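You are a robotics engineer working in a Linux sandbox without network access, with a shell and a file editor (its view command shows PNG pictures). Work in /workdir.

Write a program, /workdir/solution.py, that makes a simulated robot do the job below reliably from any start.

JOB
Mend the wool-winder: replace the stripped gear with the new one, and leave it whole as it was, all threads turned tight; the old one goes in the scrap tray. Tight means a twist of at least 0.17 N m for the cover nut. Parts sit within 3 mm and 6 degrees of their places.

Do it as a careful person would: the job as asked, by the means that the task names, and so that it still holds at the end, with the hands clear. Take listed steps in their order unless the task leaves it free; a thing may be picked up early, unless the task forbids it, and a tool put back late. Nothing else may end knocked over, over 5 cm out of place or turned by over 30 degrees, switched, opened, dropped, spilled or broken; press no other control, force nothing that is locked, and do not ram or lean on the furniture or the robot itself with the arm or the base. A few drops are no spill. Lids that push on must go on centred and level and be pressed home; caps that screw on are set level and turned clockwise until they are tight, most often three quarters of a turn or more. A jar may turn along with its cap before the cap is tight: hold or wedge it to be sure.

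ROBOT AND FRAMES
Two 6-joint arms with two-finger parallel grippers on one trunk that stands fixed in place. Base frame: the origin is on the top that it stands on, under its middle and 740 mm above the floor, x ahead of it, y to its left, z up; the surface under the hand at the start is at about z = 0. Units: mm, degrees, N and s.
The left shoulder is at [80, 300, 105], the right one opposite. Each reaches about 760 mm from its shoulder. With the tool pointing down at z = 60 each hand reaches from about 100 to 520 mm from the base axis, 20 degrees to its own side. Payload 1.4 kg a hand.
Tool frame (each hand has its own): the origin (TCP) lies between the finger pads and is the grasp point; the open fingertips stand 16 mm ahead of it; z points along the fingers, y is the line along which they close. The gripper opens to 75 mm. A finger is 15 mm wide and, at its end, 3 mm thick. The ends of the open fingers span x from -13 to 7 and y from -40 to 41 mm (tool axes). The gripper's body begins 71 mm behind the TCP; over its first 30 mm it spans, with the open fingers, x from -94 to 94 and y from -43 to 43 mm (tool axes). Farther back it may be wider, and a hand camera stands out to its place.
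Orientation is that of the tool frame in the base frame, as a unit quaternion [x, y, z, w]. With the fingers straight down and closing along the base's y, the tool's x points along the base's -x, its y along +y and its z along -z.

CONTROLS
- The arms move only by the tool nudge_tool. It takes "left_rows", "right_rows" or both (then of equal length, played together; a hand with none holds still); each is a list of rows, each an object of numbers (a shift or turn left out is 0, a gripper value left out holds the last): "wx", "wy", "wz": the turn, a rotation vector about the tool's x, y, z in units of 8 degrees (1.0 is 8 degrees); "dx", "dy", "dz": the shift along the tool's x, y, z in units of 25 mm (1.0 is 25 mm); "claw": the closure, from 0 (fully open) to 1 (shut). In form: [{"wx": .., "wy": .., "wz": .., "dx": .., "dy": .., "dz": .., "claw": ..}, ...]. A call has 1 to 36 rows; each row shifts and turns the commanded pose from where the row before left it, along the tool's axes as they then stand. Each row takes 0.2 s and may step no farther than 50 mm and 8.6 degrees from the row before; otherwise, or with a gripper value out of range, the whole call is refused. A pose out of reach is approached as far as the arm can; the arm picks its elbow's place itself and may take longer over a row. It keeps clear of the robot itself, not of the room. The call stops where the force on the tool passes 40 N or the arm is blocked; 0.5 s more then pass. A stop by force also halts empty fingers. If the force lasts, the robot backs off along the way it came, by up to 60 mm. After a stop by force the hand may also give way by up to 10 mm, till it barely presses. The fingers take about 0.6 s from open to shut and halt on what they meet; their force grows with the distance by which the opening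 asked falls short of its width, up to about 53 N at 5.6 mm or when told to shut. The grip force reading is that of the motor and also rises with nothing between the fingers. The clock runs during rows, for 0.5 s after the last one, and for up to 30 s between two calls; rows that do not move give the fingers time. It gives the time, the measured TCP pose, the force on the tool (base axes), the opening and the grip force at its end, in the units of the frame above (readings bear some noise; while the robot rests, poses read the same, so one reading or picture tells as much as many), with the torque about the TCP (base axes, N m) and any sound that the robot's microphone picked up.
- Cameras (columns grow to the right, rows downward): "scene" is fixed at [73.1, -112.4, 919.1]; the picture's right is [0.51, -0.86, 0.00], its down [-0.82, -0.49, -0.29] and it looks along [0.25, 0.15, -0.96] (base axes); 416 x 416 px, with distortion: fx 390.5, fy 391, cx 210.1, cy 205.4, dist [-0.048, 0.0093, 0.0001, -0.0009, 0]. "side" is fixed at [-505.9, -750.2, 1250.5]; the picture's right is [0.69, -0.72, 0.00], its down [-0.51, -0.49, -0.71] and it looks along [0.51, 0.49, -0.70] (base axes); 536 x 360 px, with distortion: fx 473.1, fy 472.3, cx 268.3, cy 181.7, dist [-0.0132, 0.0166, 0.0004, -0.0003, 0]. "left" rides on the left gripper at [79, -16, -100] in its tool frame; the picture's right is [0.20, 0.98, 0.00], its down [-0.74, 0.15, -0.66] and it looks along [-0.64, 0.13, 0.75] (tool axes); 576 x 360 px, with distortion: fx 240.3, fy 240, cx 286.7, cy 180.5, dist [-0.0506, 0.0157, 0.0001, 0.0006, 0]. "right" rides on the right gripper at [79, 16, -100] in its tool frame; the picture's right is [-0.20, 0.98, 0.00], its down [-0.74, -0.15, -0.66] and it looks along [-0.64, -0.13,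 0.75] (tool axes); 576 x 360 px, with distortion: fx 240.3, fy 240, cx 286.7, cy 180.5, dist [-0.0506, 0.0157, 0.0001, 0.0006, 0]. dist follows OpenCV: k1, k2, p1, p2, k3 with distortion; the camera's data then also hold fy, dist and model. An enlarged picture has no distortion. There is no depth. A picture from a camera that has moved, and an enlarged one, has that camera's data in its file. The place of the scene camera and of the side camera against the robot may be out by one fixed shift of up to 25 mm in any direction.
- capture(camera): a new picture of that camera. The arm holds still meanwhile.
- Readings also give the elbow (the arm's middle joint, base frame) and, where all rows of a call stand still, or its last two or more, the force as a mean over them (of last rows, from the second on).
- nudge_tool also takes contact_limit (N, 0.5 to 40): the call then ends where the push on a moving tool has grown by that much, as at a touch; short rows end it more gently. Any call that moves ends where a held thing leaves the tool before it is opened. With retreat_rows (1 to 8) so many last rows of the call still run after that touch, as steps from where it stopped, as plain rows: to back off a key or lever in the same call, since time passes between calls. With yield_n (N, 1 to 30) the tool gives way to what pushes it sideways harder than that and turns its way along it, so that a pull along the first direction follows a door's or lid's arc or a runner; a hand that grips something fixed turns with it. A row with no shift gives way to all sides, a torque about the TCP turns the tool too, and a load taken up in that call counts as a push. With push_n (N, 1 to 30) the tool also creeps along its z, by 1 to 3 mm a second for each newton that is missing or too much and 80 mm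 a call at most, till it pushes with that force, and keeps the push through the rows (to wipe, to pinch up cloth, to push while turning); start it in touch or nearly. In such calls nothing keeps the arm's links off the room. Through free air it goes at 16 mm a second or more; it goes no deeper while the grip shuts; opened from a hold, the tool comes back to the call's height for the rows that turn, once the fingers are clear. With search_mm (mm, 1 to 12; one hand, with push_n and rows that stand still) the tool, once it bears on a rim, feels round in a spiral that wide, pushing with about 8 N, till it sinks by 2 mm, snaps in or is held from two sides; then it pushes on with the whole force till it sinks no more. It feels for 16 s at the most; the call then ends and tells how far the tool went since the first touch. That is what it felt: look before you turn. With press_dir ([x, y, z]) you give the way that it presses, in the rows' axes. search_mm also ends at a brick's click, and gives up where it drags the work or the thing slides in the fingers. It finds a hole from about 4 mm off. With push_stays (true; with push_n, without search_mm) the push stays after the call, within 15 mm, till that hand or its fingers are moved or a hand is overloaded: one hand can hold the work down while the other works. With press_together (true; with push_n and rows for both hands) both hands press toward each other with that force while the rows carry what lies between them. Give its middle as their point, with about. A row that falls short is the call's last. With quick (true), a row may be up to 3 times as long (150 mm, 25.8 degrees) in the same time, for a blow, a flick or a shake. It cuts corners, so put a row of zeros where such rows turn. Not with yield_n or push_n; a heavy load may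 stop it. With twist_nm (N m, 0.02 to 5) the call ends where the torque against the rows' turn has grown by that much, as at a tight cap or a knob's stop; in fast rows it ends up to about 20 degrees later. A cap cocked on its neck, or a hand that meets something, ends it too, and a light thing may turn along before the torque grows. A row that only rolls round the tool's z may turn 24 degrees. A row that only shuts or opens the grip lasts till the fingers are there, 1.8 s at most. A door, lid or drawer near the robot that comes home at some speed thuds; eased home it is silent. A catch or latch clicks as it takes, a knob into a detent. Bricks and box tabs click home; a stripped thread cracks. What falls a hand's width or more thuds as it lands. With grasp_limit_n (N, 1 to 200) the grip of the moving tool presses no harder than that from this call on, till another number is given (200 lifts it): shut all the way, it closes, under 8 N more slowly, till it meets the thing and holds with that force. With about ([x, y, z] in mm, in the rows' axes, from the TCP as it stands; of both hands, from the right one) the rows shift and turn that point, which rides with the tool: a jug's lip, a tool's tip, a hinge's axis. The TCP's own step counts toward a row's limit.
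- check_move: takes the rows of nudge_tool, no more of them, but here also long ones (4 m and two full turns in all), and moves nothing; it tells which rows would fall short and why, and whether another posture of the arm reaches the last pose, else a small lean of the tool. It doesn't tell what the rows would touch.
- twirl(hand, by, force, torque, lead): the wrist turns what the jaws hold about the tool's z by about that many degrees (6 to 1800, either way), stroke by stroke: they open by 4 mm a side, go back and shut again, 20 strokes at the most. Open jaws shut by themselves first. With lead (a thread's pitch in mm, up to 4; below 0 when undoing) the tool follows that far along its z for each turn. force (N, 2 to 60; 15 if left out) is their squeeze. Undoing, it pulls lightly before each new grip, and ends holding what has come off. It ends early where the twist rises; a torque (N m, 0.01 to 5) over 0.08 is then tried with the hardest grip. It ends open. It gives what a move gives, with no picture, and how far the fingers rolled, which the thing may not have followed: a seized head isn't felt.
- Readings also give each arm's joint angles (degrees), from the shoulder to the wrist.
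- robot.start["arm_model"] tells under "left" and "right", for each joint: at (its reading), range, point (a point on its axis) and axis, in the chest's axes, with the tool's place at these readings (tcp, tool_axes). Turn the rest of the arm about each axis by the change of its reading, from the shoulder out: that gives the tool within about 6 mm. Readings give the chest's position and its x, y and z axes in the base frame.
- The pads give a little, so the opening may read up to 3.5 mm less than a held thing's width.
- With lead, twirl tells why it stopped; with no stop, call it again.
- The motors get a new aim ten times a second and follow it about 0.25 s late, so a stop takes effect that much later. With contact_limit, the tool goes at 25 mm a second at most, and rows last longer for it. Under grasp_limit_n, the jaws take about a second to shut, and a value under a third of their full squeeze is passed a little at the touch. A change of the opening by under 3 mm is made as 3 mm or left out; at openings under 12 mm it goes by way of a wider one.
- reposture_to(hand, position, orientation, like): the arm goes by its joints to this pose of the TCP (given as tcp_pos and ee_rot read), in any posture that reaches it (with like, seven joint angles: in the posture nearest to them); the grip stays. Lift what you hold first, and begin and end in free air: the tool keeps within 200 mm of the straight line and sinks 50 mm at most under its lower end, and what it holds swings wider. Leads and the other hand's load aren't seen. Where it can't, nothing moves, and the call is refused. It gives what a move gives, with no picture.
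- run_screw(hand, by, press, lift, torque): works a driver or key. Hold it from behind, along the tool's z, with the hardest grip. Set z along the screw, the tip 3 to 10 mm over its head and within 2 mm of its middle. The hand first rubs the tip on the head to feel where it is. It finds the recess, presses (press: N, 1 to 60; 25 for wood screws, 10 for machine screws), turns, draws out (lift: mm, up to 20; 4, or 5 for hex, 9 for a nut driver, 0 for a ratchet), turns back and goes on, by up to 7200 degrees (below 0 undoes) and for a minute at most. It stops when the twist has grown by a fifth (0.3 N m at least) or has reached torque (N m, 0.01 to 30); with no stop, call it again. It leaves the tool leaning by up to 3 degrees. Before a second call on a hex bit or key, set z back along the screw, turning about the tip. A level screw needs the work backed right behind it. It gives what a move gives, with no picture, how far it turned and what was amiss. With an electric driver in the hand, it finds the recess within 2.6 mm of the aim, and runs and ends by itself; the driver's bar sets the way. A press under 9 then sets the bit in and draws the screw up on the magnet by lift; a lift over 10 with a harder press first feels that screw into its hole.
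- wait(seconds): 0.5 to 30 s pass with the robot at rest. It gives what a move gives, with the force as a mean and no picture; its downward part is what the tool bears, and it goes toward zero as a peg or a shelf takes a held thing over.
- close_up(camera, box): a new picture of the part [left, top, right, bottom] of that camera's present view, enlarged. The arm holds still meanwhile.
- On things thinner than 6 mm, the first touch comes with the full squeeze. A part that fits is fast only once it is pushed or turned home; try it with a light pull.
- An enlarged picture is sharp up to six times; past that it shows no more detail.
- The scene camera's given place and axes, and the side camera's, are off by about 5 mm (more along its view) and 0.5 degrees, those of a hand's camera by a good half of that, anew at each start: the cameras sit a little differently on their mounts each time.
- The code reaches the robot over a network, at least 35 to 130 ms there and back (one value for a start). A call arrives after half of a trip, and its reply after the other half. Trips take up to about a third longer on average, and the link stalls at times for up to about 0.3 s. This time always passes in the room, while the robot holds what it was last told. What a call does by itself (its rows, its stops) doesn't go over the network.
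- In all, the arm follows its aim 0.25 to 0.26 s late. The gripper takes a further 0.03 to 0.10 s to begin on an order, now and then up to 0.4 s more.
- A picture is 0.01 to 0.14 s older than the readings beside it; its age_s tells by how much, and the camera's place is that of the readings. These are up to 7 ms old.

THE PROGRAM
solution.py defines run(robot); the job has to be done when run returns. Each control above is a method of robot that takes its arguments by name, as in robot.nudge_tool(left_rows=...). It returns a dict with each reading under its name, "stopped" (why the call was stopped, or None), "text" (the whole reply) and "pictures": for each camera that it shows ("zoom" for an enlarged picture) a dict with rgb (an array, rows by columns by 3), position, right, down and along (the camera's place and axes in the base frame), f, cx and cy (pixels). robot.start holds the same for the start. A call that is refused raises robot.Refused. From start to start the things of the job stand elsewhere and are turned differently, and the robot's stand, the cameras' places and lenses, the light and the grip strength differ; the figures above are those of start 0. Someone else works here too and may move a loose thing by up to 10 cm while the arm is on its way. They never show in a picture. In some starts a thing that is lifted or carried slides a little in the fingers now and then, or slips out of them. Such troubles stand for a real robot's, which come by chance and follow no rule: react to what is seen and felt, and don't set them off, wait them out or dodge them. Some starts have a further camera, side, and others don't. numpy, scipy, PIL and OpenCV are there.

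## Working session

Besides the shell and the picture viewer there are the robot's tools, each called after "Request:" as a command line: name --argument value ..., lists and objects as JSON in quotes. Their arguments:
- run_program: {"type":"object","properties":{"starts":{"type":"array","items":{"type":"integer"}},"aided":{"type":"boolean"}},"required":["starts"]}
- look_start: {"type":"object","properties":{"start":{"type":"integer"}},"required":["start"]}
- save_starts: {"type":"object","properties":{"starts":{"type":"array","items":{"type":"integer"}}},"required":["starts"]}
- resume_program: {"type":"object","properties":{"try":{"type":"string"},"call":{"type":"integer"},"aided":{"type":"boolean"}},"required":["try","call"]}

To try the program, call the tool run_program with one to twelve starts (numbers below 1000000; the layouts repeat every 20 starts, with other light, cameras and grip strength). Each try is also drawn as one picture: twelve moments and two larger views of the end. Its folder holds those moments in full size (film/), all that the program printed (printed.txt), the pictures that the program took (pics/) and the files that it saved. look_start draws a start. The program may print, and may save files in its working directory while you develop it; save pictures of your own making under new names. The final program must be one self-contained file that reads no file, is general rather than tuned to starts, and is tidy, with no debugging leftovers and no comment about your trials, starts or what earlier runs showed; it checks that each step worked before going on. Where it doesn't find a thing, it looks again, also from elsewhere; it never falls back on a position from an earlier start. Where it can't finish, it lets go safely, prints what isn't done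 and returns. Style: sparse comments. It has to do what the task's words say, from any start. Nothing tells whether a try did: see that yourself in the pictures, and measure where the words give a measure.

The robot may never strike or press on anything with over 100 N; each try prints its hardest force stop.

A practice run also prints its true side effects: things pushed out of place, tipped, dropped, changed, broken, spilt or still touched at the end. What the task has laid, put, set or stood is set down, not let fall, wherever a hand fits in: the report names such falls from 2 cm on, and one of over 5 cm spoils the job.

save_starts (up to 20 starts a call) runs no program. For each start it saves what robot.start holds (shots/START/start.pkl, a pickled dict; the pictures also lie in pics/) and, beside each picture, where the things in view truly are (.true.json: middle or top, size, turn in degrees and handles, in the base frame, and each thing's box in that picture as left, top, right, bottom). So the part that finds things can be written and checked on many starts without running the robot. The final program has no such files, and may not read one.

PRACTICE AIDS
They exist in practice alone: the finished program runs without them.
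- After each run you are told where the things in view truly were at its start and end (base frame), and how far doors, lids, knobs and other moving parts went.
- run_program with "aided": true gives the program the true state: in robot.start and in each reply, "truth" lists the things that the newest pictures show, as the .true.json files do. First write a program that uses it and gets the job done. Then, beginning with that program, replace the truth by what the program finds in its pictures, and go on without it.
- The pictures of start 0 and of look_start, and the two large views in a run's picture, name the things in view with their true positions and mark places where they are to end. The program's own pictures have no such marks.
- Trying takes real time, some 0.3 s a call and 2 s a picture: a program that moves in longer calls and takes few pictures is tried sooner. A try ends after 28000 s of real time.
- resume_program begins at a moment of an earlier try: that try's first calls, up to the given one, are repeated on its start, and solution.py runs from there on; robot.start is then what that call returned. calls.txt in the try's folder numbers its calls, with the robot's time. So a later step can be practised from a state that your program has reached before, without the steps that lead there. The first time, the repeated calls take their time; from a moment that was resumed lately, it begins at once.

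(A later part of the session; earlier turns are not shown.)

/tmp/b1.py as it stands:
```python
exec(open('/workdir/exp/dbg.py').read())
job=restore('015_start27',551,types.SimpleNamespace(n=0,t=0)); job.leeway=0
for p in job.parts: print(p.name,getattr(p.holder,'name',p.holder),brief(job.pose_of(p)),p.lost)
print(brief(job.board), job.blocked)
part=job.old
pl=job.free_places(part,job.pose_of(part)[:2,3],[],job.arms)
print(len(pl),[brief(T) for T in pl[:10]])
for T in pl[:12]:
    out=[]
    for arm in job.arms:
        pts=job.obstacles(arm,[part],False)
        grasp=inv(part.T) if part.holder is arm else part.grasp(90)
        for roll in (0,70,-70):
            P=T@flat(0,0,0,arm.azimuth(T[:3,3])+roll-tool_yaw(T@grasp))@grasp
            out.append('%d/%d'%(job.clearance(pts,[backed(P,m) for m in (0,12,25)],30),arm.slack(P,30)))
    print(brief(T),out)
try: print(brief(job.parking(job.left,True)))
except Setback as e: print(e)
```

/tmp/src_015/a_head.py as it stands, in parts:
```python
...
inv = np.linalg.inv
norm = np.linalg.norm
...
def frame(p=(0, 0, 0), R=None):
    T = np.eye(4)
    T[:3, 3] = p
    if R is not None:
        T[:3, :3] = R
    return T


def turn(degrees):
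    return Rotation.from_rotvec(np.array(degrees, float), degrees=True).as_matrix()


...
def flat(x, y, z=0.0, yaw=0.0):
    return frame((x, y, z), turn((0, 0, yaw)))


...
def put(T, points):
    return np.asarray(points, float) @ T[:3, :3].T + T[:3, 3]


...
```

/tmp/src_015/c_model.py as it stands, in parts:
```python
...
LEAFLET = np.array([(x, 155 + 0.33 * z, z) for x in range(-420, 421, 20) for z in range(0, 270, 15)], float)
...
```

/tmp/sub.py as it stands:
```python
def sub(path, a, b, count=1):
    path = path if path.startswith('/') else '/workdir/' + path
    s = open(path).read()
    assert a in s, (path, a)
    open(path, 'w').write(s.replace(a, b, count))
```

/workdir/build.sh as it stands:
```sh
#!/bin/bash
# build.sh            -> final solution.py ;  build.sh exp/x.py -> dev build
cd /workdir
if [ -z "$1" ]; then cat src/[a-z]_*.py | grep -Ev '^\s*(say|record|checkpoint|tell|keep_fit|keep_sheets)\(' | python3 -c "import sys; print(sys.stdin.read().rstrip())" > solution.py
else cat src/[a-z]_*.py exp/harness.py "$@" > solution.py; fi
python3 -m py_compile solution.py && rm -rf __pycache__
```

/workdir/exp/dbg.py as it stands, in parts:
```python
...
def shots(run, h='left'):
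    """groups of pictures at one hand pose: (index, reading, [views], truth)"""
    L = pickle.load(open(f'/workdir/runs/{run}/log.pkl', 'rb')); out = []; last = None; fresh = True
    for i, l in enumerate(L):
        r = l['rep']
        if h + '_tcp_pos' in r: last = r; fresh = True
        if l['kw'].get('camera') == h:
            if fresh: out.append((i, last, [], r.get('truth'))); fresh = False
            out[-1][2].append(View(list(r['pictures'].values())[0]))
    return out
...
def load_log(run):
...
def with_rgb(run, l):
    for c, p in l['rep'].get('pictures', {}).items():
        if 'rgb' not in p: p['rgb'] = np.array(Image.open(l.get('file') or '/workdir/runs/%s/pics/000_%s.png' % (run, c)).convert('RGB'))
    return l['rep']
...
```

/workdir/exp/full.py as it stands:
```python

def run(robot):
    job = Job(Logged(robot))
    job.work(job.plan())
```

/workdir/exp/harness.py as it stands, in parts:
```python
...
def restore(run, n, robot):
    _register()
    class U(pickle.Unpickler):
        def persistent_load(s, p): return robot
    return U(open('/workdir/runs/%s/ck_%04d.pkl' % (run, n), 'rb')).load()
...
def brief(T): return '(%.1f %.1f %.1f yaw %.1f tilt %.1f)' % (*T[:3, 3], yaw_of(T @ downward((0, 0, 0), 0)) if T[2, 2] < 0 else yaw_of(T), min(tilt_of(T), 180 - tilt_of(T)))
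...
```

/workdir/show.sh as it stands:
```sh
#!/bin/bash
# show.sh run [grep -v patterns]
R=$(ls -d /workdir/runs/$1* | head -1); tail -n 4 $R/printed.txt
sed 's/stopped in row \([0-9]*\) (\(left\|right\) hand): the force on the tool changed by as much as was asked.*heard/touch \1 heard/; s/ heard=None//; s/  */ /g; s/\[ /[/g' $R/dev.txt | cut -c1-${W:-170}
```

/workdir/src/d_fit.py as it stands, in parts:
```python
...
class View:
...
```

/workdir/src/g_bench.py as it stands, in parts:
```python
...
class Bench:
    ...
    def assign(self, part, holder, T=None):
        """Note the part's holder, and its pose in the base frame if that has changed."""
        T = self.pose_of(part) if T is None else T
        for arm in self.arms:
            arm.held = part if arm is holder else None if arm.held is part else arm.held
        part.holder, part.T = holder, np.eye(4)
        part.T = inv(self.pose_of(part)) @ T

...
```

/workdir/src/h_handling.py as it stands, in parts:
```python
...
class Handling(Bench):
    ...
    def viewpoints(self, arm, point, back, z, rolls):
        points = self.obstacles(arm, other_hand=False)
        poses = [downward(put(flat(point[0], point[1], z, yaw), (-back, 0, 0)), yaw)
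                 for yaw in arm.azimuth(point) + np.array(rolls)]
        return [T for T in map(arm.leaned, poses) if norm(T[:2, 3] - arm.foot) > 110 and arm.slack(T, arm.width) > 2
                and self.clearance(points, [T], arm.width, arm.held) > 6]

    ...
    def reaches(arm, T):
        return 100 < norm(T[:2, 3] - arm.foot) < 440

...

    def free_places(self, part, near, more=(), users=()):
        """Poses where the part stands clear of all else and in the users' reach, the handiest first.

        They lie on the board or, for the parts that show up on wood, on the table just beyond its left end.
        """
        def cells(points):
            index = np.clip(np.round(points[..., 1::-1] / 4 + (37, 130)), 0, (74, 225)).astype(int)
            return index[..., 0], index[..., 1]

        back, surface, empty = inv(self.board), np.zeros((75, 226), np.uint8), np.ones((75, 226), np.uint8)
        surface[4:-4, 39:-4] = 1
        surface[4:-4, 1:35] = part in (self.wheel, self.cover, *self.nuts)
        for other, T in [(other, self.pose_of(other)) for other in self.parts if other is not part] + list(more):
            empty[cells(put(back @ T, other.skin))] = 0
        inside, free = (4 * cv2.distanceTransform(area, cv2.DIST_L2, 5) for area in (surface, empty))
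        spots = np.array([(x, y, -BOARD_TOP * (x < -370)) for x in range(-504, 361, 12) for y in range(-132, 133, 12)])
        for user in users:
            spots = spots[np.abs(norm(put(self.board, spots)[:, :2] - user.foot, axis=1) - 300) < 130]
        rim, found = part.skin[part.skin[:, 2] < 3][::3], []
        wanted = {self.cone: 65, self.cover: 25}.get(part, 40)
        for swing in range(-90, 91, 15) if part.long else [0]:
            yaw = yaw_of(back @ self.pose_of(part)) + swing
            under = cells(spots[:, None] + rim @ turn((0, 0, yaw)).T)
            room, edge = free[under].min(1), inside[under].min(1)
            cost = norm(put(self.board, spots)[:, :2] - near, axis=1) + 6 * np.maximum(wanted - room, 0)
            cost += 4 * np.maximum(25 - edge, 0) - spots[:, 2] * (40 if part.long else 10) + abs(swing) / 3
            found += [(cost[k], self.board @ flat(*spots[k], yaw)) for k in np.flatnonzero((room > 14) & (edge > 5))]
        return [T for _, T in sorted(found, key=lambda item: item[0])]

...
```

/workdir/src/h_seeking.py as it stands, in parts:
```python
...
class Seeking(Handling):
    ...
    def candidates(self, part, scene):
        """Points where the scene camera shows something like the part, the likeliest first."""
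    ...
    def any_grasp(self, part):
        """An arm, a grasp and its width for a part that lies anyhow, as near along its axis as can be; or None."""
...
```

```bash
cd /workdir && cat > /tmp/ed8.py <<'E'
import sys; sys.path.insert(0,'/tmp')
from sub import sub
sub('src/h_handling.py','''        for user in users:
            spots = spots[np.abs(norm(put(self.board, spots)[:, :2] - user.foot, axis=1) - 300) < 130]
''','''        radii = np.array([norm(put(self.board, spots)[:, :2] - user.foot, axis=1) for user in users])
        in_reach = ((radii > 170) & (radii < 458)).all(0)
        spots, stretch = spots[in_reach], np.maximum(radii.max(0)[in_reach] - 420, 0)
''')
sub('src/h_handling.py','''            cost += 4 * np.maximum(25 - edge, 0) - spots''','''            cost += 4 * (np.maximum(25 - edge, 0) + stretch) - spots''')
sub('src/h_handling.py','def free_places(self, part, near, more=(), users=()):','def free_places(self, part, near, more, users):')
sub('src/h_handling.py','return 100 < norm(T[:2, 3] - arm.foot) < 440','return 100 < norm(T[:2, 3] - arm.foot) < 465')
E
python3 /tmp/ed8.py; python3 /tmp/b1.py | tail -14
cat > /tmp/b3.py <<'E'
exec(open('/workdir/exp/dbg.py').read())
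for run,ck,n in (('015_start27',432,454),('015_start35',None,353)):
    L={l['n']:l for l in load_log(run)}
    ck=max(int(f[-8:-4]) for f in glob.glob(f'/workdir/runs/{run}/ck_*.pkl') if int(f[-8:-4]) < n)
    job=restore(run,ck,types.SimpleNamespace(n=0,t=0)); job.leeway=0
    view=View(list(with_rgb(run,L[n])['pictures'].values())[0])
    part=[p for p in job.parts if p.lost][0]
    job.assign(part,None)
    t=time.time(); c=job.candidates(part,(view,job.scene_shift@view.T)); print(time.time()-t)
    for p in c[:2]:
        arm=min(job.arms,key=lambda arm: max(norm(p[:2]-arm.foot),420))
        print(arm.name,[brief(T) for T in (job.viewpoints(arm,p,55,135,(0,85,-85,45,-45,110,-110))+job.viewpoints(arm,p,120,135,(40,-40,0)))[:3]])
job=restore('015_start27',432,types.SimpleNamespace(n=0,t=0)); part=job.nuts[1]; job.assign(part,None)
for yaw in range(0,180,20):
    part.T=flat(465,-20,12.5,yaw)@frame(R=turn((0,90,0)))@frame((0,0,-9))
    job.leeway=np.clip(put(inv(job.board) @ part.T, part.skin)[:, 1].max() + 15 - LEAFLET[0, 1], 0, 60)
    t=time.time(); f=job.any_grasp(part); print(yaw,job.leeway,f and (f[0].name,brief(part.T@f[1]),f[2]),time.time()-t)
E
python3 /tmp/b3.py
```

```text
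scrap tray None (201.2 -376.1 6.0 yaw -87.6 tilt 0.0) False
(299.9 -131.1 6.0 yaw -86.5 tilt 0.0) []
10 ['(387.7 6.4 6.0 yaw -80.8 tilt 0.0)', '(388.5 -5.5 6.0 yaw -80.8 tilt 0.0)', '(375.8 5.7 6.0 yaw -80.8 tilt 0.0)', '(376.5 -6.3 6.0 yaw -80.8 tilt 0.0)', '(387.0 18.4 6.0 yaw -80.8 tilt 0.0)', '(375.0 17.7 6.0 yaw -80.8 tilt 0.0)', '(389.2 -17.5 6.0 yaw -80.8 tilt 0.0)', '(400.4 -4.8 6.0 yaw -80.8 tilt 0.0)', '(377.2 -18.2 6.0 yaw -80.8 tilt 0.0)', '(374.3 29.7 6.0 yaw -80.8 tilt 0.0)']
(387.7 6.4 6.0 yaw -80.8 tilt 0.0) ['-3/8', '-8/16', '19/16', '-5/4', '19/12', '-8/12']
(388.5 -5.5 6.0 yaw -80.8 tilt 0.0) ['-2/5', '-7/14', '14/15', '-5/7', '20/14', '-5/14']
(375.8 5.7 6.0 yaw -80.8 tilt 0.0) ['4/11', '1/18', '17/18', '2/7', '17/14', '1/14']
(376.5 -6.3 6.0 yaw -80.8 tilt 0.0) ['4/8', '0/16', '16/16', '3/9', '17/15', '3/16']
(387.0 18.4 6.0 yaw -80.8 tilt 0.0) ['0/11', '-5/18', '20/18', '-1/0', '19/10', '-5/10']
(375.0 17.7 6.0 yaw -80.8 tilt 0.0) ['3/13', '0/19', '17/20', '3/4', '15/12', '0/12']
(389.2 -17.5 6.0 yaw -80.8 tilt 0.0) ['1/0', '-5/12', '16/12', '-1/9', '20/15', '-3/15']
(400.4 -4.8 6.0 yaw -80.8 tilt 0.0) ['-8/1', '-10/12', '7/12', '-9/3', '19/12', '-9/12']
(377.2 -18.2 6.0 yaw -80.8 tilt 0.0) ['3/5', '0/14', '10/14', '3/11', '17/17', '0/17']
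(374.3 29.7 6.0 yaw -80.8 tilt 0.0) ['2/15', '0/21', '16/21', '5/0', '14/10', '3/10']
(388.5 -5.5 6.0 yaw -104.4 tilt 0.0)
   candidates [('1.31', array([465.58, -27.8 ,  19.  ])), ('0.68', array([ 196.25, -600.47,   19.  ])), ('0.67', array([ 192.13, -578.46,   51.62])), ('0.64', array([ 199.96, -604.65,   19.  ]))]
3.9992024898529053
right ['(455.0 -81.8 135.0 yaw 78.9 tilt 12.0)', '(411.6 -17.2 135.0 yaw -11.1 tilt 12.0)', '(432.2 -143.1 135.0 yaw 73.9 tilt 6.0)']
right ['(173.5 -550.4 135.0 yaw -65.6 tilt 0.0)', '(144.4 -618.7 135.0 yaw 19.4 tilt 0.0)', '(244.2 -573.5 135.0 yaw -150.6 tilt 0.0)']
   candidates [('0.75', array([ 94.01, 427.85,  19.  ])), ('0.52', array([203.63, 215.11,  19.  ])), ('0.51', array([190.62, 275.03,  19.  ])), ('0.44', array([358.5 ,  -9.27,  19.  ]))]
4.108572244644165
left ['(145.7 409.2 135.0 yaw 160.1 tilt 0.0)', '(39.8 437.3 135.0 yaw -9.9 tilt 0.0)', '(148.8 432.8 135.0 yaw -174.9 tilt 0.0)']
left ['(156.3 243.1 135.0 yaw -30.6 tilt 0.0)', '(171.6 170.4 135.0 yaw 54.4 tilt 0.0)', '(227.4 264.7 135.0 yaw -115.6 tilt 0.0)']
0 41.09729589783274 ('left', '(461.3 -20.0 20.7 yaw 0.0 tilt 35.0)', 24) 3.175049066543579
20 42.961713827750344 ('left', '(459.9 -21.9 21.9 yaw -160.0 tilt 20.0)', 24) 3.1834793090820312
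40 44.637804911697884 ('left', '(463.9 -20.9 21.9 yaw -140.0 tilt 20.0)', 24) 3.0875377655029297
60 44.73766215755677 ('left', '(462.5 -20.9 22.3 yaw -120.0 tilt 10.0)', 24) 2.5482752323150635
80 43.85343586457935 ('left', '(464.0 -16.0 22.2 yaw -100.9 tilt 14.1)', 24) 1.646028757095337
100 44.0579126818628 ('left', '(463.5 -11.7 20.2 yaw -80.0 tilt 40.0)', 24) 0.6105659008026123
120 45.01281354039159 ('left', '(460.5 -12.1 19.6 yaw -60.0 tilt 45.0)', 24) 0.2943434715270996
140 44.56416675638195 ('left', '(458.1 -14.2 19.6 yaw -40.0 tilt 45.0)', 24) 0.26088881492614746
160 42.928370469522264 ('left', '(456.5 -16.9 19.6 yaw -20.0 tilt 45.0)', 24) 0.2865781784057617
```

```bash
cd /workdir && ./build.sh exp/full.py
```

```text
(no output)
```

Request:
run_program --starts '[25,44,46,47,48,49,50,54,55,56,57,58]' --aided true

```text
start 25: the program ran to its end; ended at 1529 s after 1093 calls; force stops 0; side effects: none; picture: runs/018_start25/film.png
truly, at the start (base frame, mm): winder base middle [249.0, 110.0, 52.0], turned -73.0 degrees; gear cover middle [245.0, 125.0, 48.0], turned -73.0 degrees; drive gear middle [234.0, 160.0, 38.0], turned -73.0 degrees; new gear middle [202.0, -89.0, 15.0], turned 99.0 degrees; cover nut middle [218.0, 212.0, 53.0], turned -73.0 degrees; cover nut middle [271.0, 38.0, 53.0], turned -73.0 degrees; hand wheel middle [234.0, 160.0, 65.0], turned -73.0 degrees; winding cone middle [256.0, 88.0, 84.0], turned -62.0 degrees; stripped gear middle [247.0, 117.0, 29.0], turned -66.0 degrees; scrap top [330.0, -229.0, 10.0], turned -90.0 degrees; scrap tray middle [330.0, -229.0, 17.0], turned -90.0 degrees; winder leaflet middle [534.0, 131.0, 133.0], turned -90.0 degrees; project board middle [270.0, 66.0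, 3.0], turned -90.0 degrees
truly, at the end (base frame, mm): winder base middle [248.0, 111.0, 52.0], turned -73.0 degrees; gear cover middle [243.0, 126.0, 48.0], turned -73.0 degrees; drive gear middle [233.0, 161.0, 38.0], turned -73.0 degrees; new gear middle [246.0, 118.0, 29.0], turned 84.0 degrees; cover nut middle [217.0, 212.0, 53.0], turned 115.0 degrees; cover nut middle [270.0, 38.0, 53.0], turned 162.0 degrees; hand wheel middle [233.0, 161.0, 65.0], turned -71.0 degrees; winding cone middle [254.0, 89.0, 84.0], turned -63.0 degrees; stripped gear middle [333.0, -231.0, 19.0], turned -120.0 degrees; scrap top [330.0, -229.0, 10.0], turned -90.0 degrees; scrap tray middle [330.0, -229.0, 17.0], turned -90.0 degrees
Setback: the winder is not to be seen

start 44: the program ran to its end; ended at 1732 s after 1172 calls; force stops 0; side effects: none; picture: runs/018_start44/film.png
truly, at the start (base frame, mm): winder base middle [304.0, 77.0, 52.0], turned -68.0 degrees; gear cover middle [299.0, 90.0, 48.0], turned -68.0 degrees; drive gear middle [285.0, 125.0, 38.0], turned -68.0 degrees; new gear middle [259.0, -200.0, 15.0], turned 26.0 degrees; cover nut middle [265.0, 175.0, 53.0], turned -68.0 degrees; cover nut middle [333.0, 6.0, 53.0], turned -68.0 degrees; hand wheel middle [285.0, 125.0, 65.0], turned -68.0 degrees; winding cone middle [313.0, 55.0, 84.0], turned -57.0 degrees; stripped gear middle [302.0, 83.0, 29.0], turned -61.0 degrees; scrap top [162.0, -187.0, 10.0], turned 79.0 degrees; scrap tray middle [161.0, -187.0, 17.0], turned 79.0 degrees; project board middle [297.0, 61.0, 3.0], turned -88.0 degrees; winder leaflet middle [579.0, 48.0, 133.0], turned -91.0 degrees
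truly, at the end (base frame, mm): winder base middle [305.0, 77.0, 52.0], turned -68.0 degrees; gear cover middle [300.0, 92.0, 48.0], turned -68.0 degrees; drive gear middle [286.0, 126.0, 38.0], turned -68.0 degrees; cover nut middle [266.0, 176.0, 53.0], turned -177.0 degrees; cover nut middle [334.0, 7.0, 53.0], turned -179.0 degrees; hand wheel middle [286.0, 126.0, 65.0], turned -65.0 degrees; winding cone middle [314.0, 57.0, 84.0], turned -57.0 degrees; stripped gear middle [161.0, -187.0, 18.0], turned -76.0 degrees; scrap top [162.0, -187.0, 10.0], turned 79.0 degrees; scrap tray middle [161.0, -187.0, 17.0], turned 79.0 degrees
Setback: the cover is not to be seen

start 46: the program ran to its end; ended at 1602 s after 1099 calls; force stops 0; side effects: none; picture: runs/018_start46/film.png
truly, at the start (base frame, mm): winder base middle [309.0, 81.0, 52.0], turned -54.0 degrees; gear cover middle [301.0, 93.0, 48.0], turned -54.0 degrees; drive gear middle [279.0, 123.0, 38.0], turned -54.0 degrees; new gear middle [242.0, -216.0, 15.0], turned 160.0 degrees; spindle gear middle [323.0, 63.0, 38.0], turned -43.0 degrees; cover nut middle [247.0, 167.0, 53.0], turned -54.0 degrees; cover nut middle [354.0, 20.0, 53.0], turned -54.0 degrees; hand wheel middle [279.0, 123.0, 65.0], turned -54.0 degrees; winding cone middle [323.0, 63.0, 84.0], turned -43.0 degrees; stripped gear middle [305.0, 87.0, 29.0], turned -47.0 degrees; scrap top [377.0, -281.0, 10.0], turned -90.0 degrees; scrap tray middle [377.0, -281.0, 17.0], turned -90.0 degrees; winder leaflet middle [579.0, 66.0, 133.0], turned -90.0 degrees; project board middle [319.0, 14.0, 3.0], turned -90.0 degrees; project board middle [520.0, 80.0, -207.0], turned -90.0 degrees
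truly, at the end (base frame, mm): winder base middle [309.0, 81.0, 52.0], turned -54.0 degrees; gear cover middle [301.0, 93.0, 48.0], turned -55.0 degrees; drive gear middle [279.0, 123.0, 38.0], turned -54.0 degrees; new gear middle [306.0, 87.0, 29.0], turned -152.0 degrees; spindle gear middle [323.0, 63.0, 38.0], turned -40.0 degrees; cover nut middle [248.0, 167.0, 53.0], turned -132.0 degrees; cover nut middle [354.0, 19.0, 53.0], turned -176.0 degrees; hand wheel middle [279.0, 123.0, 65.0], turned -52.0 degrees; winding cone middle [323.0, 63.0, 84.0], turned -43.0 degrees; stripped gear middle [379.0, -282.0, 19.0], turned -90.0 degrees; scrap top [377.0, -281.0, 10.0], turned -90.0 degrees; scrap tray middle [377.0, -281.0, 17.0], turned -90.0 degrees
Setback: the cover is not where it was
Setback: the cover is not to be seen

start 47: the program ran to its end; ended at 1523 s after 1037 calls; force stops 0; side effects: none; picture: runs/018_start47/film.png
truly, at the start (base frame, mm): winder base middle [228.0, 22.0, 52.0], turned -87.0 degrees; gear cover middle [228.0, 37.0, 48.0], turned -87.0 degrees; drive gear middle [226.0, 74.0, 38.0], turned -87.0 degrees; new gear middle [176.0, -272.0, 15.0], turned -119.0 degrees; spindle gear middle [229.0, -1.0, 38.0], turned -76.0 degrees; cover nut middle [224.0, 128.0, 53.0], turned -87.0 degrees; cover nut middle [232.0, -54.0, 53.0], turned -87.0 degrees; hand wheel middle [226.0, 74.0, 65.0], turned -87.0 degrees; winding cone middle [229.0, -1.0, 84.0], turned -76.0 degrees; stripped gear middle [228.0, 29.0, 29.0], turned -80.0 degrees; scrap top [204.0, -367.0, 10.0], turned 92.0 degrees; winder leaflet middle [579.0, -178.0, 133.0], turned -89.0 degrees; scrap tray middle [204.0, -367.0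, 17.0], turned 92.0 degrees; project board middle [300.0, -122.0, 3.0], turned -86.0 degrees
truly, at the end (base frame, mm): winder base middle [228.0, 21.0, 52.0], turned -88.0 degrees; gear cover middle [228.0, 36.0, 48.0], turned -88.0 degrees; drive gear middle [226.0, 73.0, 38.0], turned -88.0 degrees; new gear middle [228.0, 28.0, 29.0], turned -81.0 degrees; spindle gear middle [229.0, -2.0, 38.0], turned -74.0 degrees; cover nut middle [224.0, 127.0, 53.0], turned 101.0 degrees; cover nut middle [231.0, -55.0, 53.0], turned 121.0 degrees; hand wheel middle [226.0, 73.0, 65.0], turned -85.0 degrees; winding cone middle [229.0, -2.0, 84.0], turned -76.0 degrees; stripped gear middle [201.0, -368.0, 19.0], turned -121.0 degrees; scrap top [204.0, -367.0, 10.0], turned 92.0 degrees; scrap tray middle [204.0, -367.0, 17.0], turned 92.0 degrees; project board middle [300.0, -122.0, 3.0], turned -86.0 degrees

start 48: the program ran to its end; ended at 1537 s after 1095 calls; force stops 0; side effects: none; picture: runs/018_start48/film.png
truly, at the start (base frame, mm): winder base middle [314.0, 106.0, 52.0], turned -75.0 degrees; gear cover middle [310.0, 120.0, 48.0], turned -75.0 degrees; drive gear middle [300.0, 156.0, 38.0], turned -75.0 degrees; new gear middle [203.0, -116.0, 15.0], turned 76.0 degrees; spindle gear middle [320.0, 83.0, 38.0], turned -63.0 degrees; cover nut middle [286.0, 208.0, 53.0], turned -75.0 degrees; cover nut middle [334.0, 32.0, 53.0], turned -75.0 degrees; hand wheel middle [300.0, 156.0, 65.0], turned -75.0 degrees; winding cone middle [320.0, 83.0, 84.0], turned -63.0 degrees; stripped gear middle [312.0, 112.0, 29.0], turned -67.0 degrees; scrap top [371.0, -249.0, 10.0], turned -89.0 degrees; scrap tray middle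 [371.0, -249.0, 17.0], turned -89.0 degrees; project board middle [308.0, 46.0, 3.0], turned -89.0 degrees; winder leaflet middle [581.0, 39.0, 133.0], turned -91.0 degrees
truly, at the end (base frame, mm): winder base middle [313.0, 106.0, 52.0], turned -75.0 degrees; gear cover middle [308.0, 121.0, 48.0], turned -75.0 degrees; drive gear middle [299.0, 156.0, 38.0], turned -75.0 degrees; new gear middle [311.0, 113.0, 29.0], turned 157.0 degrees; spindle gear middle [318.0, 84.0, 38.0], turned -64.0 degrees; cover nut middle [285.0, 208.0, 53.0], turned 132.0 degrees; cover nut middle [332.0, 33.0, 53.0], turned 172.0 degrees; hand wheel middle [299.0, 156.0, 65.0], turned -72.0 degrees; winding cone middle [318.0, 84.0, 84.0], turned -64.0 degrees; stripped gear middle [373.0, -250.0, 19.0], turned -89.0 degrees; scrap top [371.0, -249.0, 10.0], turned -89.0 degrees; scrap tray middle [371.0, -249.0, 17.0], turned -89.0 degrees

start 49: the program ran to its end; ended at 1709 s after 1101 calls; force stops 0; side effects: none; picture: runs/018_start49/film.png
truly, at the start (base frame, mm): winder base middle [281.0, 212.0, 52.0], turned -89.0 degrees; gear cover middle [281.0, 227.0, 48.0], turned -89.0 degrees; drive gear middle [280.0, 264.0, 38.0], turned -89.0 degrees; new gear middle [264.0, -209.0, 15.0], turned -101.0 degrees; cover nut middle [279.0, 318.0, 53.0], turned -89.0 degrees; cover nut middle [282.0, 136.0, 53.0], turned -89.0 degrees; hand wheel middle [280.0, 264.0, 65.0], turned -89.0 degrees; winding cone middle [281.0, 189.0, 84.0], turned -78.0 degrees; stripped gear middle [281.0, 219.0, 29.0], turned -81.0 degrees; scrap top [166.0, -118.0, 10.0], turned -113.0 degrees; winder leaflet middle [580.0, 130.0, 133.0], turned -90.0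 degrees; project board middle [313.0, 38.0, 3.0], turned -92.0 degrees; scrap tray middle [166.0, -118.0, 17.0], turned -113.0 degrees
truly, at the end (base frame, mm): winder base middle [277.0, 204.0, 52.0], turned -91.0 degrees; gear cover middle [277.0, 220.0, 48.0], turned -91.0 degrees; drive gear middle [277.0, 257.0, 38.0], turned -91.0 degrees; new gear middle [277.0, 211.0, 29.0], turned 142.0 degrees; cover nut middle [278.0, 310.0, 53.0], turned 124.0 degrees; cover nut middle [276.0, 128.0, 53.0], turned 174.0 degrees; hand wheel middle [277.0, 257.0, 65.0], turned -88.0 degrees; winding cone middle [276.0, 182.0, 84.0], turned -79.0 degrees; stripped gear middle [165.0, -117.0, 18.0], turned 120.0 degrees; scrap top [166.0, -118.0, 10.0], turned -113.0 degrees; scrap tray middle [165.0, -118.0, 17.0], turned -113.0 degrees
Setback: the stripped gear has slipped out

start 50: the program ran to its end; ended at 1607 s after 1084 calls; force stops 0; side effects: none; picture: runs/018_start50/film.png
truly, at the start (base frame, mm): winder base middle [305.0, 126.0, 52.0], turned -58.0 degrees; gear cover middle [297.0, 138.0, 48.0], turned -58.0 degrees; drive gear middle [277.0, 170.0, 38.0], turned -58.0 degrees; new gear middle [233.0, -146.0, 15.0], turned -19.0 degrees; cover nut middle [249.0, 216.0, 53.0], turned -58.0 degrees; cover nut middle [344.0, 61.0, 53.0], turned -58.0 degrees; hand wheel middle [277.0, 170.0, 65.0], turned -58.0 degrees; winding cone middle [317.0, 106.0, 84.0], turned -47.0 degrees; stripped gear middle [301.0, 132.0, 29.0], turned -51.0 degrees; scrap top [354.0, -224.0, 10.0], turned -92.0 degrees; scrap tray middle [354.0, -224.0, 17.0], turned -92.0 degrees; project board middle [303.0, 72.0, 3.0], turned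 -92.0 degrees; winder leaflet middle [580.0, -51.0, 133.0], turned -90.0 degrees
truly, at the end (base frame, mm): winder base middle [303.0, 127.0, 52.0], turned -59.0 degrees; gear cover middle [295.0, 140.0, 48.0], turned -59.0 degrees; drive gear middle [276.0, 172.0, 38.0], turned -59.0 degrees; new gear middle [299.0, 133.0, 29.0], turned -7.0 degrees; cover nut middle [248.0, 218.0, 53.0], turned 158.0 degrees; cover nut middle [342.0, 62.0, 53.0], turned -154.0 degrees; hand wheel middle [276.0, 172.0, 65.0], turned -61.0 degrees; winding cone middle [315.0, 108.0, 84.0], turned -47.0 degrees; stripped gear middle [356.0, -225.0, 19.0], turned -88.0 degrees; scrap top [354.0, -224.0, 10.0], turned -92.0 degrees; scrap tray middle [354.0, -224.0, 17.0], turned -92.0 degrees

start 54: the program ran to its end; ended at 1568 s after 1038 calls; force stops 0; side effects: none; picture: runs/018_start54/film.png
truly, at the start (base frame, mm): winder base middle [290.0, 43.0, 52.0], turned -130.0 degrees; gear cover middle [300.0, 54.0, 48.0], turned -130.0 degrees; drive gear middle [323.0, 83.0, 38.0], turned -130.0 degrees; new gear middle [193.0, -165.0, 15.0], turned -178.0 degrees; cover nut middle [357.0, 124.0, 53.0], turned -130.0 degrees; cover nut middle [242.0, -16.0, 53.0], turned -130.0 degrees; hand wheel middle [323.0, 83.0, 65.0], turned -130.0 degrees; winding cone middle [275.0, 25.0, 84.0], turned -118.0 degrees; stripped gear middle [294.0, 48.0, 29.0], turned -122.0 degrees; scrap top [223.0, -379.0, 10.0], turned -73.0 degrees; scrap tray middle [223.0, -379.0, 17.0], turned -73.0 degrees; project board middle [298.0, -92.0, 3.0], turned -90.0 degrees; winder leaflet middle [566.0, -44.0, 133.0], turned -90.0 degrees
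truly, at the end (base frame, mm): winder base middle [288.0, 42.0, 52.0], turned -131.0 degrees; gear cover middle [297.0, 53.0, 48.0], turned -131.0 degrees; drive gear middle [321.0, 81.0, 38.0], turned -130.0 degrees; new gear middle [292.0, 47.0, 29.0], turned 42.0 degrees; cover nut middle [357.0, 122.0, 53.0], turned -74.0 degrees; cover nut middle [238.0, -16.0, 53.0], turned 13.0 degrees; hand wheel middle [321.0, 81.0, 65.0], turned -130.0 degrees; winding cone middle [273.0, 25.0, 84.0], turned -119.0 degrees; stripped gear middle [223.0, -381.0, 19.0], turned 74.0 degrees; scrap top [223.0, -379.0, 10.0], turned -73.0 degrees; scrap tray middle [223.0, -379.0, 17.0], turned -73.0 degrees; project board middle [297.0, -92.0, 3.0], turned -90.0 degrees

start 55: the program ran to its end; ended at 1690 s after 1200 calls; force stops 0; side effects: none; picture: runs/018_start55/film.png
truly, at the start (base frame, mm): winder base middle [224.0, 164.0, 52.0], turned -79.0 degrees; gear cover middle [221.0, 179.0, 48.0], turned -79.0 degrees; drive gear middle [214.0, 215.0, 38.0], turned -79.0 degrees; new gear middle [228.0, -285.0, 15.0], turned -98.0 degrees; cover nut middle [204.0, 268.0, 53.0], turned -79.0 degrees; cover nut middle [238.0, 89.0, 53.0], turned -79.0 degrees; hand wheel middle [214.0, 215.0, 65.0], turned -79.0 degrees; winding cone middle [228.0, 141.0, 84.0], turned -68.0 degrees; stripped gear middle [223.0, 171.0, 29.0], turned -72.0 degrees; scrap top [371.0, -324.0, 10.0], turned -87.0 degrees; scrap tray middle [371.0, -324.0, 17.0], turned -87.0 degrees; winder leaflet middle [576.0, -132.0, 133.0], turned -87.0 degrees; project board middle [296.0, -32.0, 3.0], turned -87.0 degrees
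truly, at the end (base frame, mm): winder base middle [223.0, 164.0, 52.0], turned -79.0 degrees; gear cover middle [219.0, 179.0, 48.0], turned -79.0 degrees; drive gear middle [213.0, 214.0, 38.0], turned -79.0 degrees; new gear middle [221.0, 170.0, 29.0], turned -26.0 degrees; spindle gear middle [228.0, 141.0, 38.0], turned -68.0 degrees; cover nut middle [202.0, 268.0, 53.0], turned 124.0 degrees; cover nut middle [337.0, 99.0, 15.0], turned -39.0 degrees; hand wheel middle [227.0, 392.0, 19.0], turned -79.0 degrees; winding cone middle [346.0, -15.0, 44.0], turned -68.0 degrees; stripped gear middle [371.0, -324.0, 19.0], turned 179.0 degrees; scrap top [371.0, -324.0, 10.0], turned -87.0 degrees; scrap tray middle [371.0, -324.0, 17.0], turned -87.0 degrees
Setback: the winder is not to be seen
Setback: the winder is not to be seen
Setback: the winder is not to be seen
Setback: the winder is not to be seen
Setback: the winder is not to be seen
Setback: the winder is not to be seen
Setback: the winder is not to be seen
Setback: the winder is not to be seen
Not done: screw a cover nut tight; press the hand wheel on; press the cone on

start 56: the program ran to its end; ended at 1554 s after 1097 calls; force stops 0; side effects: none; picture: runs/018_start56/film.png
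truly, at the start (base frame, mm): winder base middle [320.0, 130.0, 52.0], turned -67.0 degrees; gear cover middle [314.0, 144.0, 48.0], turned -67.0 degrees; drive gear middle [299.0, 178.0, 38.0], turned -67.0 degrees; new gear middle [211.0, -48.0, 15.0], turned -113.0 degrees; cover nut middle [278.0, 227.0, 53.0], turned -67.0 degrees; cover nut middle [350.0, 60.0, 53.0], turned -67.0 degrees; hand wheel middle [299.0, 178.0, 65.0], turned -67.0 degrees; winding cone middle [329.0, 109.0, 84.0], turned -55.0 degrees; stripped gear middle [317.0, 136.0, 29.0], turned -59.0 degrees; scrap top [247.0, -243.0, 10.0], turned 85.0 degrees; scrap tray middle [247.0, -243.0, 17.0], turned 85.0 degrees; winder leaflet middle [580.0, 80.0, 133.0], turned -90.0 degrees; project board middle [298.0, 46.0, 3.0], turned -85.0 degrees
truly, at the end (base frame, mm): winder base middle [318.0, 132.0, 52.0], turned -67.0 degrees; gear cover middle [312.0, 146.0, 48.0], turned -67.0 degrees; drive gear middle [297.0, 180.0, 38.0], turned -67.0 degrees; new gear middle [315.0, 138.0, 29.0], turned -119.0 degrees; cover nut middle [276.0, 229.0, 53.0], turned 152.0 degrees; cover nut middle [348.0, 62.0, 53.0], turned 160.0 degrees; hand wheel middle [297.0, 180.0, 65.0], turned -66.0 degrees; winding cone middle [327.0, 111.0, 84.0], turned -55.0 degrees; stripped gear middle [246.0, -243.0, 19.0], turned -91.0 degrees; scrap top [247.0, -242.0, 10.0], turned 85.0 degrees; scrap tray middle [247.0, -242.0, 17.0], turned 85.0 degrees

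start 57: the program ran to its end; ended at 1542 s after 1077 calls; force stops 0; side effects: none; picture: runs/018_start57/film.png
truly, at the start (base frame, mm): winder base middle [278.0, 106.0, 52.0], turned -102.0 degrees; gear cover middle [281.0, 121.0, 48.0], turned -102.0 degrees; drive gear middle [288.0, 157.0, 38.0], turned -102.0 degrees; new gear middle [168.0, 32.0, 15.0], turned 48.0 degrees; cover nut middle [299.0, 210.0, 53.0], turned -102.0 degrees; cover nut middle [263.0, 32.0, 53.0], turned -102.0 degrees; hand wheel middle [288.0, 157.0, 65.0], turned -102.0 degrees; winding cone middle [273.0, 84.0, 84.0], turned -90.0 degrees; stripped gear middle [279.0, 113.0, 29.0], turned -94.0 degrees; scrap top [310.0, -340.0, 10.0], turned -13.0 degrees; scrap tray middle [310.0, -340.0, 17.0], turned -13.0 degrees; project board middle [306.0, -85.0, 3.0], turned -89.0 degrees; winder leaflet middle [566.0, -61.0, 133.0], turned -90.0 degrees
truly, at the end (base frame, mm): winder base middle [278.0, 107.0, 52.0], turned -102.0 degrees; gear cover middle [281.0, 122.0, 48.0], turned -103.0 degrees; drive gear middle [289.0, 158.0, 38.0], turned -102.0 degrees; new gear middle [280.0, 113.0, 29.0], turned -171.0 degrees; cover nut middle [301.0, 210.0, 53.0], turned 122.0 degrees; cover nut middle [262.0, 33.0, 53.0], turned -153.0 degrees; hand wheel middle [289.0, 158.0, 65.0], turned -99.0 degrees; winding cone middle [273.0, 85.0, 84.0], turned -92.0 degrees; stripped gear middle [312.0, -343.0, 19.0], turned -44.0 degrees; scrap top [310.0, -340.0, 10.0], turned -13.0 degrees; scrap tray middle [310.0, -340.0, 17.0], turned -13.0 degrees; project board middle [306.0, -84.0, 3.0], turned -89.0 degrees

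start 58: the program ran to its end; ended at 1420 s after 933 calls; force stops 0; side effects: none; picture: runs/018_start58/film.png
truly, at the start (base frame, mm): winder base middle [323.0, 163.0, 52.0], turned -117.0 degrees; gear cover middle [330.0, 176.0, 48.0], turned -117.0 degrees; drive gear middle [347.0, 210.0, 38.0], turned -117.0 degrees; new gear middle [196.0, -53.0, 15.0], turned 147.0 degrees; cover nut middle [371.0, 258.0, 53.0], turned -117.0 degrees; cover nut middle [289.0, 95.0, 53.0], turned -117.0 degrees; hand wheel middle [347.0, 210.0, 65.0], turned -117.0 degrees; winding cone middle [313.0, 143.0, 84.0], turned -105.0 degrees; stripped gear middle [326.0, 169.0, 29.0], turned -109.0 degrees; scrap top [225.0, -170.0, 10.0], turned -102.0 degrees; project board middle [302.0, 124.0, 3.0], turned -87.0 degrees; scrap tray middle [225.0, -170.0, 17.0], turned -102.0 degrees; winder leaflet middle [578.0, 115.0, 133.0], turned -90.0 degrees
truly, at the end (base frame, mm): winder base middle [325.0, 164.0, 52.0], turned -117.0 degrees; gear cover middle [331.0, 176.0, 48.0], turned -117.0 degrees; drive gear middle [348.0, 210.0, 38.0], turned -117.0 degrees; new gear middle [327.0, 170.0, 29.0], turned -79.0 degrees; cover nut middle [372.0, 259.0, 53.0], turned 81.0 degrees; cover nut middle [291.0, 96.0, 53.0], turned -166.0 degrees; hand wheel middle [348.0, 210.0, 65.0], turned -113.0 degrees; winding cone middle [314.0, 143.0, 84.0], turned -105.0 degrees; stripped gear middle [229.0, -169.0, 19.0], turned 166.0 degrees; scrap top [225.0, -170.0, 10.0], turned -102.0 degrees; scrap tray middle [225.0, -170.0, 17.0], turned -102.0 degrees; project board middle [302.0, 124.0, 3.0], turned -87.0 degrees
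Setback: the cover has slipped out
```

```bash
cd /workdir; W=200 ./show.sh 018_start55 > /tmp/o.txt; grep -n "SETBACK" /tmp/o.txt | head -3; N=$(grep -n "SETBACK" /tmp/o.txt | head -1 | cut -d: -f1); sed -n "$((N-28)),$((N+32))p" /tmp/o.txt
```

```text
354:SETBACK the winder is not to be seen 
378:SETBACK the winder is not to be seen 
406:SETBACK the winder is not to be seen 
 [823] stopped in row 13 (left hand): the torque grew by the amount asked; the commanded pose is now the measured one
 turned -96 of -104 rise 0.69 [0.34 0.27 0.1 ] [1.2 0. 0.8] [0.16 0.02 -0.07] 24.1
 turned -1 of -2 rise 0.69 [0.52 0.14 -0.59] [-0.6 -0.1 1.1] [0.04 0.01 0.21] 23.5
 turned -1 of -2 rise 0.69 [0.38 0.32 -0.56] [-0.2 -0.1 -0.5] [-0.14 0.25 0.2 ] 23.5
 turned -1 of -2 rise 0.69 [0.59 0.05 -0.21] [0.6 -0.5 -1.5] [-0.09 0.19 0.24] 23.5
 turned -0 of -2 rise 0.69 [0.46 0.14 -0.4 ] [-0.7 -0.4 0.3] [0.1 -0.04 0.15] 23.5
 turned -0 of -2 rise 0.69 [0.5 -0.13 -0.5 ] [-0.1 -0.4 -0.1] [-0.04 -0.07 0.25] 23.5
 turned 0 of -2 rise 0.69 [0.46 -0.13 -0.52] [0. 0. -0.4] [0.12 -0.01 0.34] 23.5
 turned 0 of -2 rise 0.69 [0.44 -0.18 -0.52] [-2. 0.3 1.6] [-0.05 -0.13 0.38] 23.5
 winder left 0.68 545 [-0.5 -0.87 -0.64 0.46 0.04 -0.01] play [0.55 -0.13 0.37] (210.6 159.5 0.0 yaw -78.5 tilt 0.0)
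 sight 838 cover nut 0.87 196 [-0.28 -0.02 0.38 0.94 0.01 -4.89] (189.6 263.3 44.8 yaw 143.4 tilt 0.9)
 seat 0.3 0.4 0.9
 truth winder base [223.0, 164.0, 52.0] -79.0 0 [6.0, 97.0]
 truth cover nut [202.0, 268.0, 53.0] 124.0 0 [44.0, 62.0]
 truth cover nut [184.0, -17.0, 15.0] -152.0 0 [6.0, 24.0]
== checkpoint 839 screw_on t=1288
===== screw_on cover nut n 839 t 1288 13:56:08
 spot cover nut 16 0.87 (174.2 -20.7 6.0 yaw -135.0 tilt 0.0) was (173.3 -21.1 5.2 yaw -135.0 tilt 0.5)
 sight 843 cover nut 0.79 130 [-0.06 -0.16 0.62 -0.07 0.22 1.73] (174.1 -20.5 6.6 yaw -133.2 tilt 0.2)
 sight 846 cover nut 0.73 196 [0.55 0.33 -1.97 -0.68 -1.37 -6.93] (174.0 -21.2 4.6 yaw -140.2 tilt 1.4)
 at grasp [0.1 -0.08 -0.38 0.22 -0.02 -0.08] [-0.8 1. -0.3]
 sight 854 cover nut 0.78 105 [-0.68 -0.58 1.44 0.16 0.03 5.59] (173.5 -20.8 21.2 yaw -134.8 tilt 1.2)
 span -168 -100
 winder tries ['0.52', '0.51', '0.52'] 388
 winder left 0.52 388 [-2.53 0.51 -0.2 1.56 0.44 0.39] play [0.04 -0.04 0.42] (210.0 161.7 0.0 yaw -77.8 tilt 0.0)
 sight 862 cover nut 0.84 123 [-0.01 0.1 -0.05 0.51 0.25 1.43] (225.2 85.2 68.3 yaw -157.6 tilt 0.3)
 offer 68.4 [1.64 1.72 -0.14 0.29 -0.14 0.86]
 winder tries ['0.42', '0.41', '0.41'] 395
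SETBACK the winder is not to be seen 
 truth winder base [223.0, 164.0, 52.0] -79.0 0 [6.0, 97.0]
 truth cover nut [202.0, 268.0, 53.0] 124.0 0 [44.0, 62.0]
 truth cover nut [237.0, 91.0, 65.0] -177.0 1 [56.0, 75.0]
== checkpoint 870 setback t=1322
 sight 875 cover nut 0.84 123 [-0.69 -0.37 -0.63 -0.13 0.22 0.73] (322.1 119.6 25.6 yaw -87.6 tilt 0.2)
 [877] touch 12
 lower [-0.15 -0.11 0.38] [-0.08 0.02 0.16] [-0.3 -0.6 -0.7] True
 sight 880 cover nut 0.74 196 [0.08 0.57 -0.84 -0.02 0.92 0.73] (323.0 118.5 5.5 yaw -87.1 tilt 0.8)
 truth cover nut [202.0, 268.0, 53.0] 124.0 0 [44.0, 62.0]
 truth cover nut [335.0, 121.0, 15.0] -107.0 0 [6.0, 24.0]
 winder left 0.66 1403 [1.72 0.31 -0.93 0.6 -0.03 -0.66] play [0.05 0.17 0.55] (210.2 159.9 0.0 yaw -78.4 tilt 0.0)
===== screw_on cover nut n 886 t 1342 13:58:11
 spot cover nut 16 0.99 (322.4 117.8 6.0 yaw -87.1 tilt 0.0) was (323.0 118.5 5.5 yaw -87.1 tilt 0.8)
 sight 890 cover nut 0.82 120 [-0.55 0.09 1.17 -0.36 -0.73 -2.41] (322.4 118.4 7.2 yaw -89.5 tilt 0.8)
 sight 893 cover nut 0.77 195 [0.82 0.16 -1.74 -0.55 0.13 -0.12] (322.6 117.5 5.4 yaw -89.7 tilt 1.1)
 at grasp [0.22 0.05 0.06 0.06 0.42 -0.24] [-0.8 -0.1 0.1]
 sight 899 cover nut 0.83 121 [-0.87 -0.38 0.93 -0.04 0.2 0.89] (321.0 118.1 21.2 yaw -88.8 tilt 1.1)
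 span -168 -100
 winder tries ['0.51', '0.51', '0.52'] 394
 winder left 0.51 394 [-1.64 -0.16 -0.06 1.56 0.6 -0.03] play [0.02 -0.02 0.32] (209.6 161.2 0.0 yaw -78.1 tilt 0.0)
 sight 904 cover nut 0.84 122 [-0. -0.19 0.19 0.18 -0.05 -0.21] (225.5 85.5 68.6 yaw -153.6 tilt 0.3)
 offer 68.4 [0.44 1.28 0.19 0.28 -0.13 -0.31]
 winder tries ['0.43', '0.45', '0.45'] 391
SETBACK the winder is not to be seen 
 truth winder base [223.0, 164.0, 52.0] -79.0 0 [6.0, 97.0]
 truth cover nut [202.0, 268.0, 53.0] 124.0 0 [44.0, 62.0]
 truth cover nut [237.0, 89.0, 65.0] -172.0 1 [56.0, 75.0]
== checkpoint 910 setback t=1368
 sight 915 cover nut 0.84 121 [0.01 0.3 -0.17 -0.09 0.03 0.53] (323.2 108.3 26.3 yaw -85.0 tilt 0.2)
 [917] touch 10
 lower [0.01 1.18 0.58] [-0.01 -0.04 0.14] [-0.1 0.2 -0.4] True
 sight 920 cover nut 0.76 196 [1.11 0.08 -1.03 -0.41 0.54 0.07] (323.4 106.8 5.5 yaw -85.5 tilt 0.6)
```

```bash
cd /workdir && W=200 ./show.sh 018_start25 > /tmp/o.txt; N=$(grep -n "SETBACK" /tmp/o.txt | head -1 | cut -d: -f1); sed -n "$((N-14)),$((N+22))p" /tmp/o.txt; for r in runs/018_*; do echo $r $(grep -o "winder left [0-9.]*\|winder right [0-9.]*" $r/dev.txt | awk '{print $3}' | sort -n | head -8); done
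```

```text
 offer 68.4 [-0.79 1.47 0.62 -0.06 -0.68 -0.47]
 winder tries ['0.60', '0.50', '0.51'] 408
 winder left 0.60 408 [1.62 -0.84 -0.38 0.8 -0.17 0.04] play [0.02 0.13 0.29] (241.3 107.9 0.0 yaw -73.7 tilt 0.0)
 sight 729 cover nut 0.73 102 [0.35 0.32 -0.37 0.24 -1.03 -1.55] (262.3 36.9 57.0 yaw -172.0 tilt 1.2)
 offer 57.0 [0.09 -1.94 0.01 0.12 -1.21 -1.48]
 winder tries ['0.49', '0.51', '0.51'] 388
 winder left 0.49 388 [-1.3 -0.41 -0.9 0.83 -0.77 -0.12] play [0. -0.01 0.75] (241.0 108.5 0.0 yaw -73.8 tilt 0.0)
 sight 735 cover nut 0.75 102 [0.3 0. 0.11 0.29 -1.69 -1.39] (262.4 34.8 57.9 yaw -171.7 tilt 1.6)
 offer 57.0 [-0.06 0.8 0.92 0.26 -1.62 -1.08]
 winder tries ['0.53', '0.51', '0.52'] 402
 winder left 0.53 402 [0.83 0. -0.8 0.75 -0.24 -0.02] play [-0.03 0.05 0.48] (241.1 107.8 0.0 yaw -73.7 tilt 0.0)
 sight 739 cover nut 0.75 102 [0.11 0.07 0.17 0.19 -1.11 -0.48] (261.8 36.1 57.3 yaw -171.1 tilt 1.4)
 offer 57.0 [0.44 -1.3 0.3 0.23 -1.34 -0.53]
 winder tries ['0.39', '0.41', '0.41'] 381
SETBACK the winder is not to be seen 
 truth winder base [249.0, 111.0, 52.0] -73.0 0 [6.0, 97.0]
 truth cover nut [218.0, 212.0, 53.0] 115.0 0 [44.0, 62.0]
 truth cover nut [270.0, 38.0, 66.0] 177.0 5 [55.0, 76.0]
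== checkpoint 747 setback t=1108
 sight 752 cover nut 0.85 102 [-0.05 -0.49 0.59 -0.1 -0.51 0.04] (171.2 -6.4 26.3 yaw -144.4 tilt 1.0)
 [754] touch 10
 lower [-0.6 -0.46 2.43] [0.06 0.34 0.25] [-0.5 1.9 -1. ] True
 [755] touch 3
 lower [-0.38 -0.26 2.25] [0.21 -0.05 0.08] [0.3 -0.8 2. ] True
 sight 758 cover nut 0.78 196 [-1.34 0.09 -1.55 0.11 -1.03 2.94] (172.8 -6.7 6.7 yaw -140.9 tilt 0.9)
 truth cover nut [218.0, 212.0, 53.0] 115.0 0 [44.0, 62.0]
 truth cover nut [182.0, -6.0, 15.0] -156.0 0 [6.0, 24.0]
 winder left 0.71 1372 [-0.63 0.35 -0.69 0.29 -0.43 -0.27] play [0.1 -0.28 0.45] (240.9 108.5 0.0 yaw -73.8 tilt 0.0)
===== screw_on cover nut n 764 t 1127 13:51:27
 spot cover nut 16 0.96 (173.0 -6.9 6.0 yaw -140.9 tilt 0.0) was (172.8 -6.7 6.7 yaw -140.9 tilt 0.9)
 sight 768 cover nut 0.81 120 [-0.69 -0.89 1.09 -0.59 0.03 2.3 ] (173.0 -5.8 7.1 yaw -138.6 tilt 0.6)
 sight 771 cover nut 0.77 196 [0.33 1.3 -1.11 -0.53 -0.32 -0.82] (173.6 -6.9 6.0 yaw -139.4 tilt 1.2)
 at grasp [-0.16 0.18 -0.45 0.02 0.03 -0.29] [0.1 0.6 0.8]
 sight 776 cover nut 0.84 101 [-0.15 -0.38 0.82 -0.14 -0.36 -0.53] (173.3 -6.7 21.0 yaw -140.0 tilt 1.5)
 span -169 -97
 winder tries ['0.58', '0.58', '0.58'] 396
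 winder left 0.58 396 [-1.56 0.64 -0.31 0.9 -0.59 0.26] play [0. -0.02 0.22] (241.1 109.8 0.0 yaw -73.6 tilt 0.0)
runs/018_start25 0.49 0.49 0.53 0.54 0.55 0.55 0.57 0.58
runs/018_start44 0.54 0.61 0.65 0.66 0.66 0.66 0.66 0.67
runs/018_start46 0.61 0.69 0.69 0.71 0.71 0.73 0.74 0.74
runs/018_start47 0.57 0.61 0.62 0.62 0.65 0.65 0.65 0.66
runs/018_start48 0.56 0.58 0.60 0.61 0.61 0.63 0.63 0.64
runs/018_start49 0.50 0.51 0.52 0.52 0.52 0.52 0.53 0.54
runs/018_start50 0.68 0.70 0.70 0.71 0.72 0.73 0.73 0.73
runs/018_start54 0.51 0.52 0.62 0.65 0.65 0.66 0.66 0.66
runs/018_start55 0.46 0.48 0.49 0.51 0.52 0.52 0.52 0.52
runs/018_start56 0.67 0.67 0.69 0.69 0.70 0.70 0.70 0.70
runs/018_start57 0.47 0.48 0.48 0.48 0.49 0.50 0.52 0.55
runs/018_start58 0.46 0.54 0.59 0.62 0.64 0.65 0.65 0.65
```

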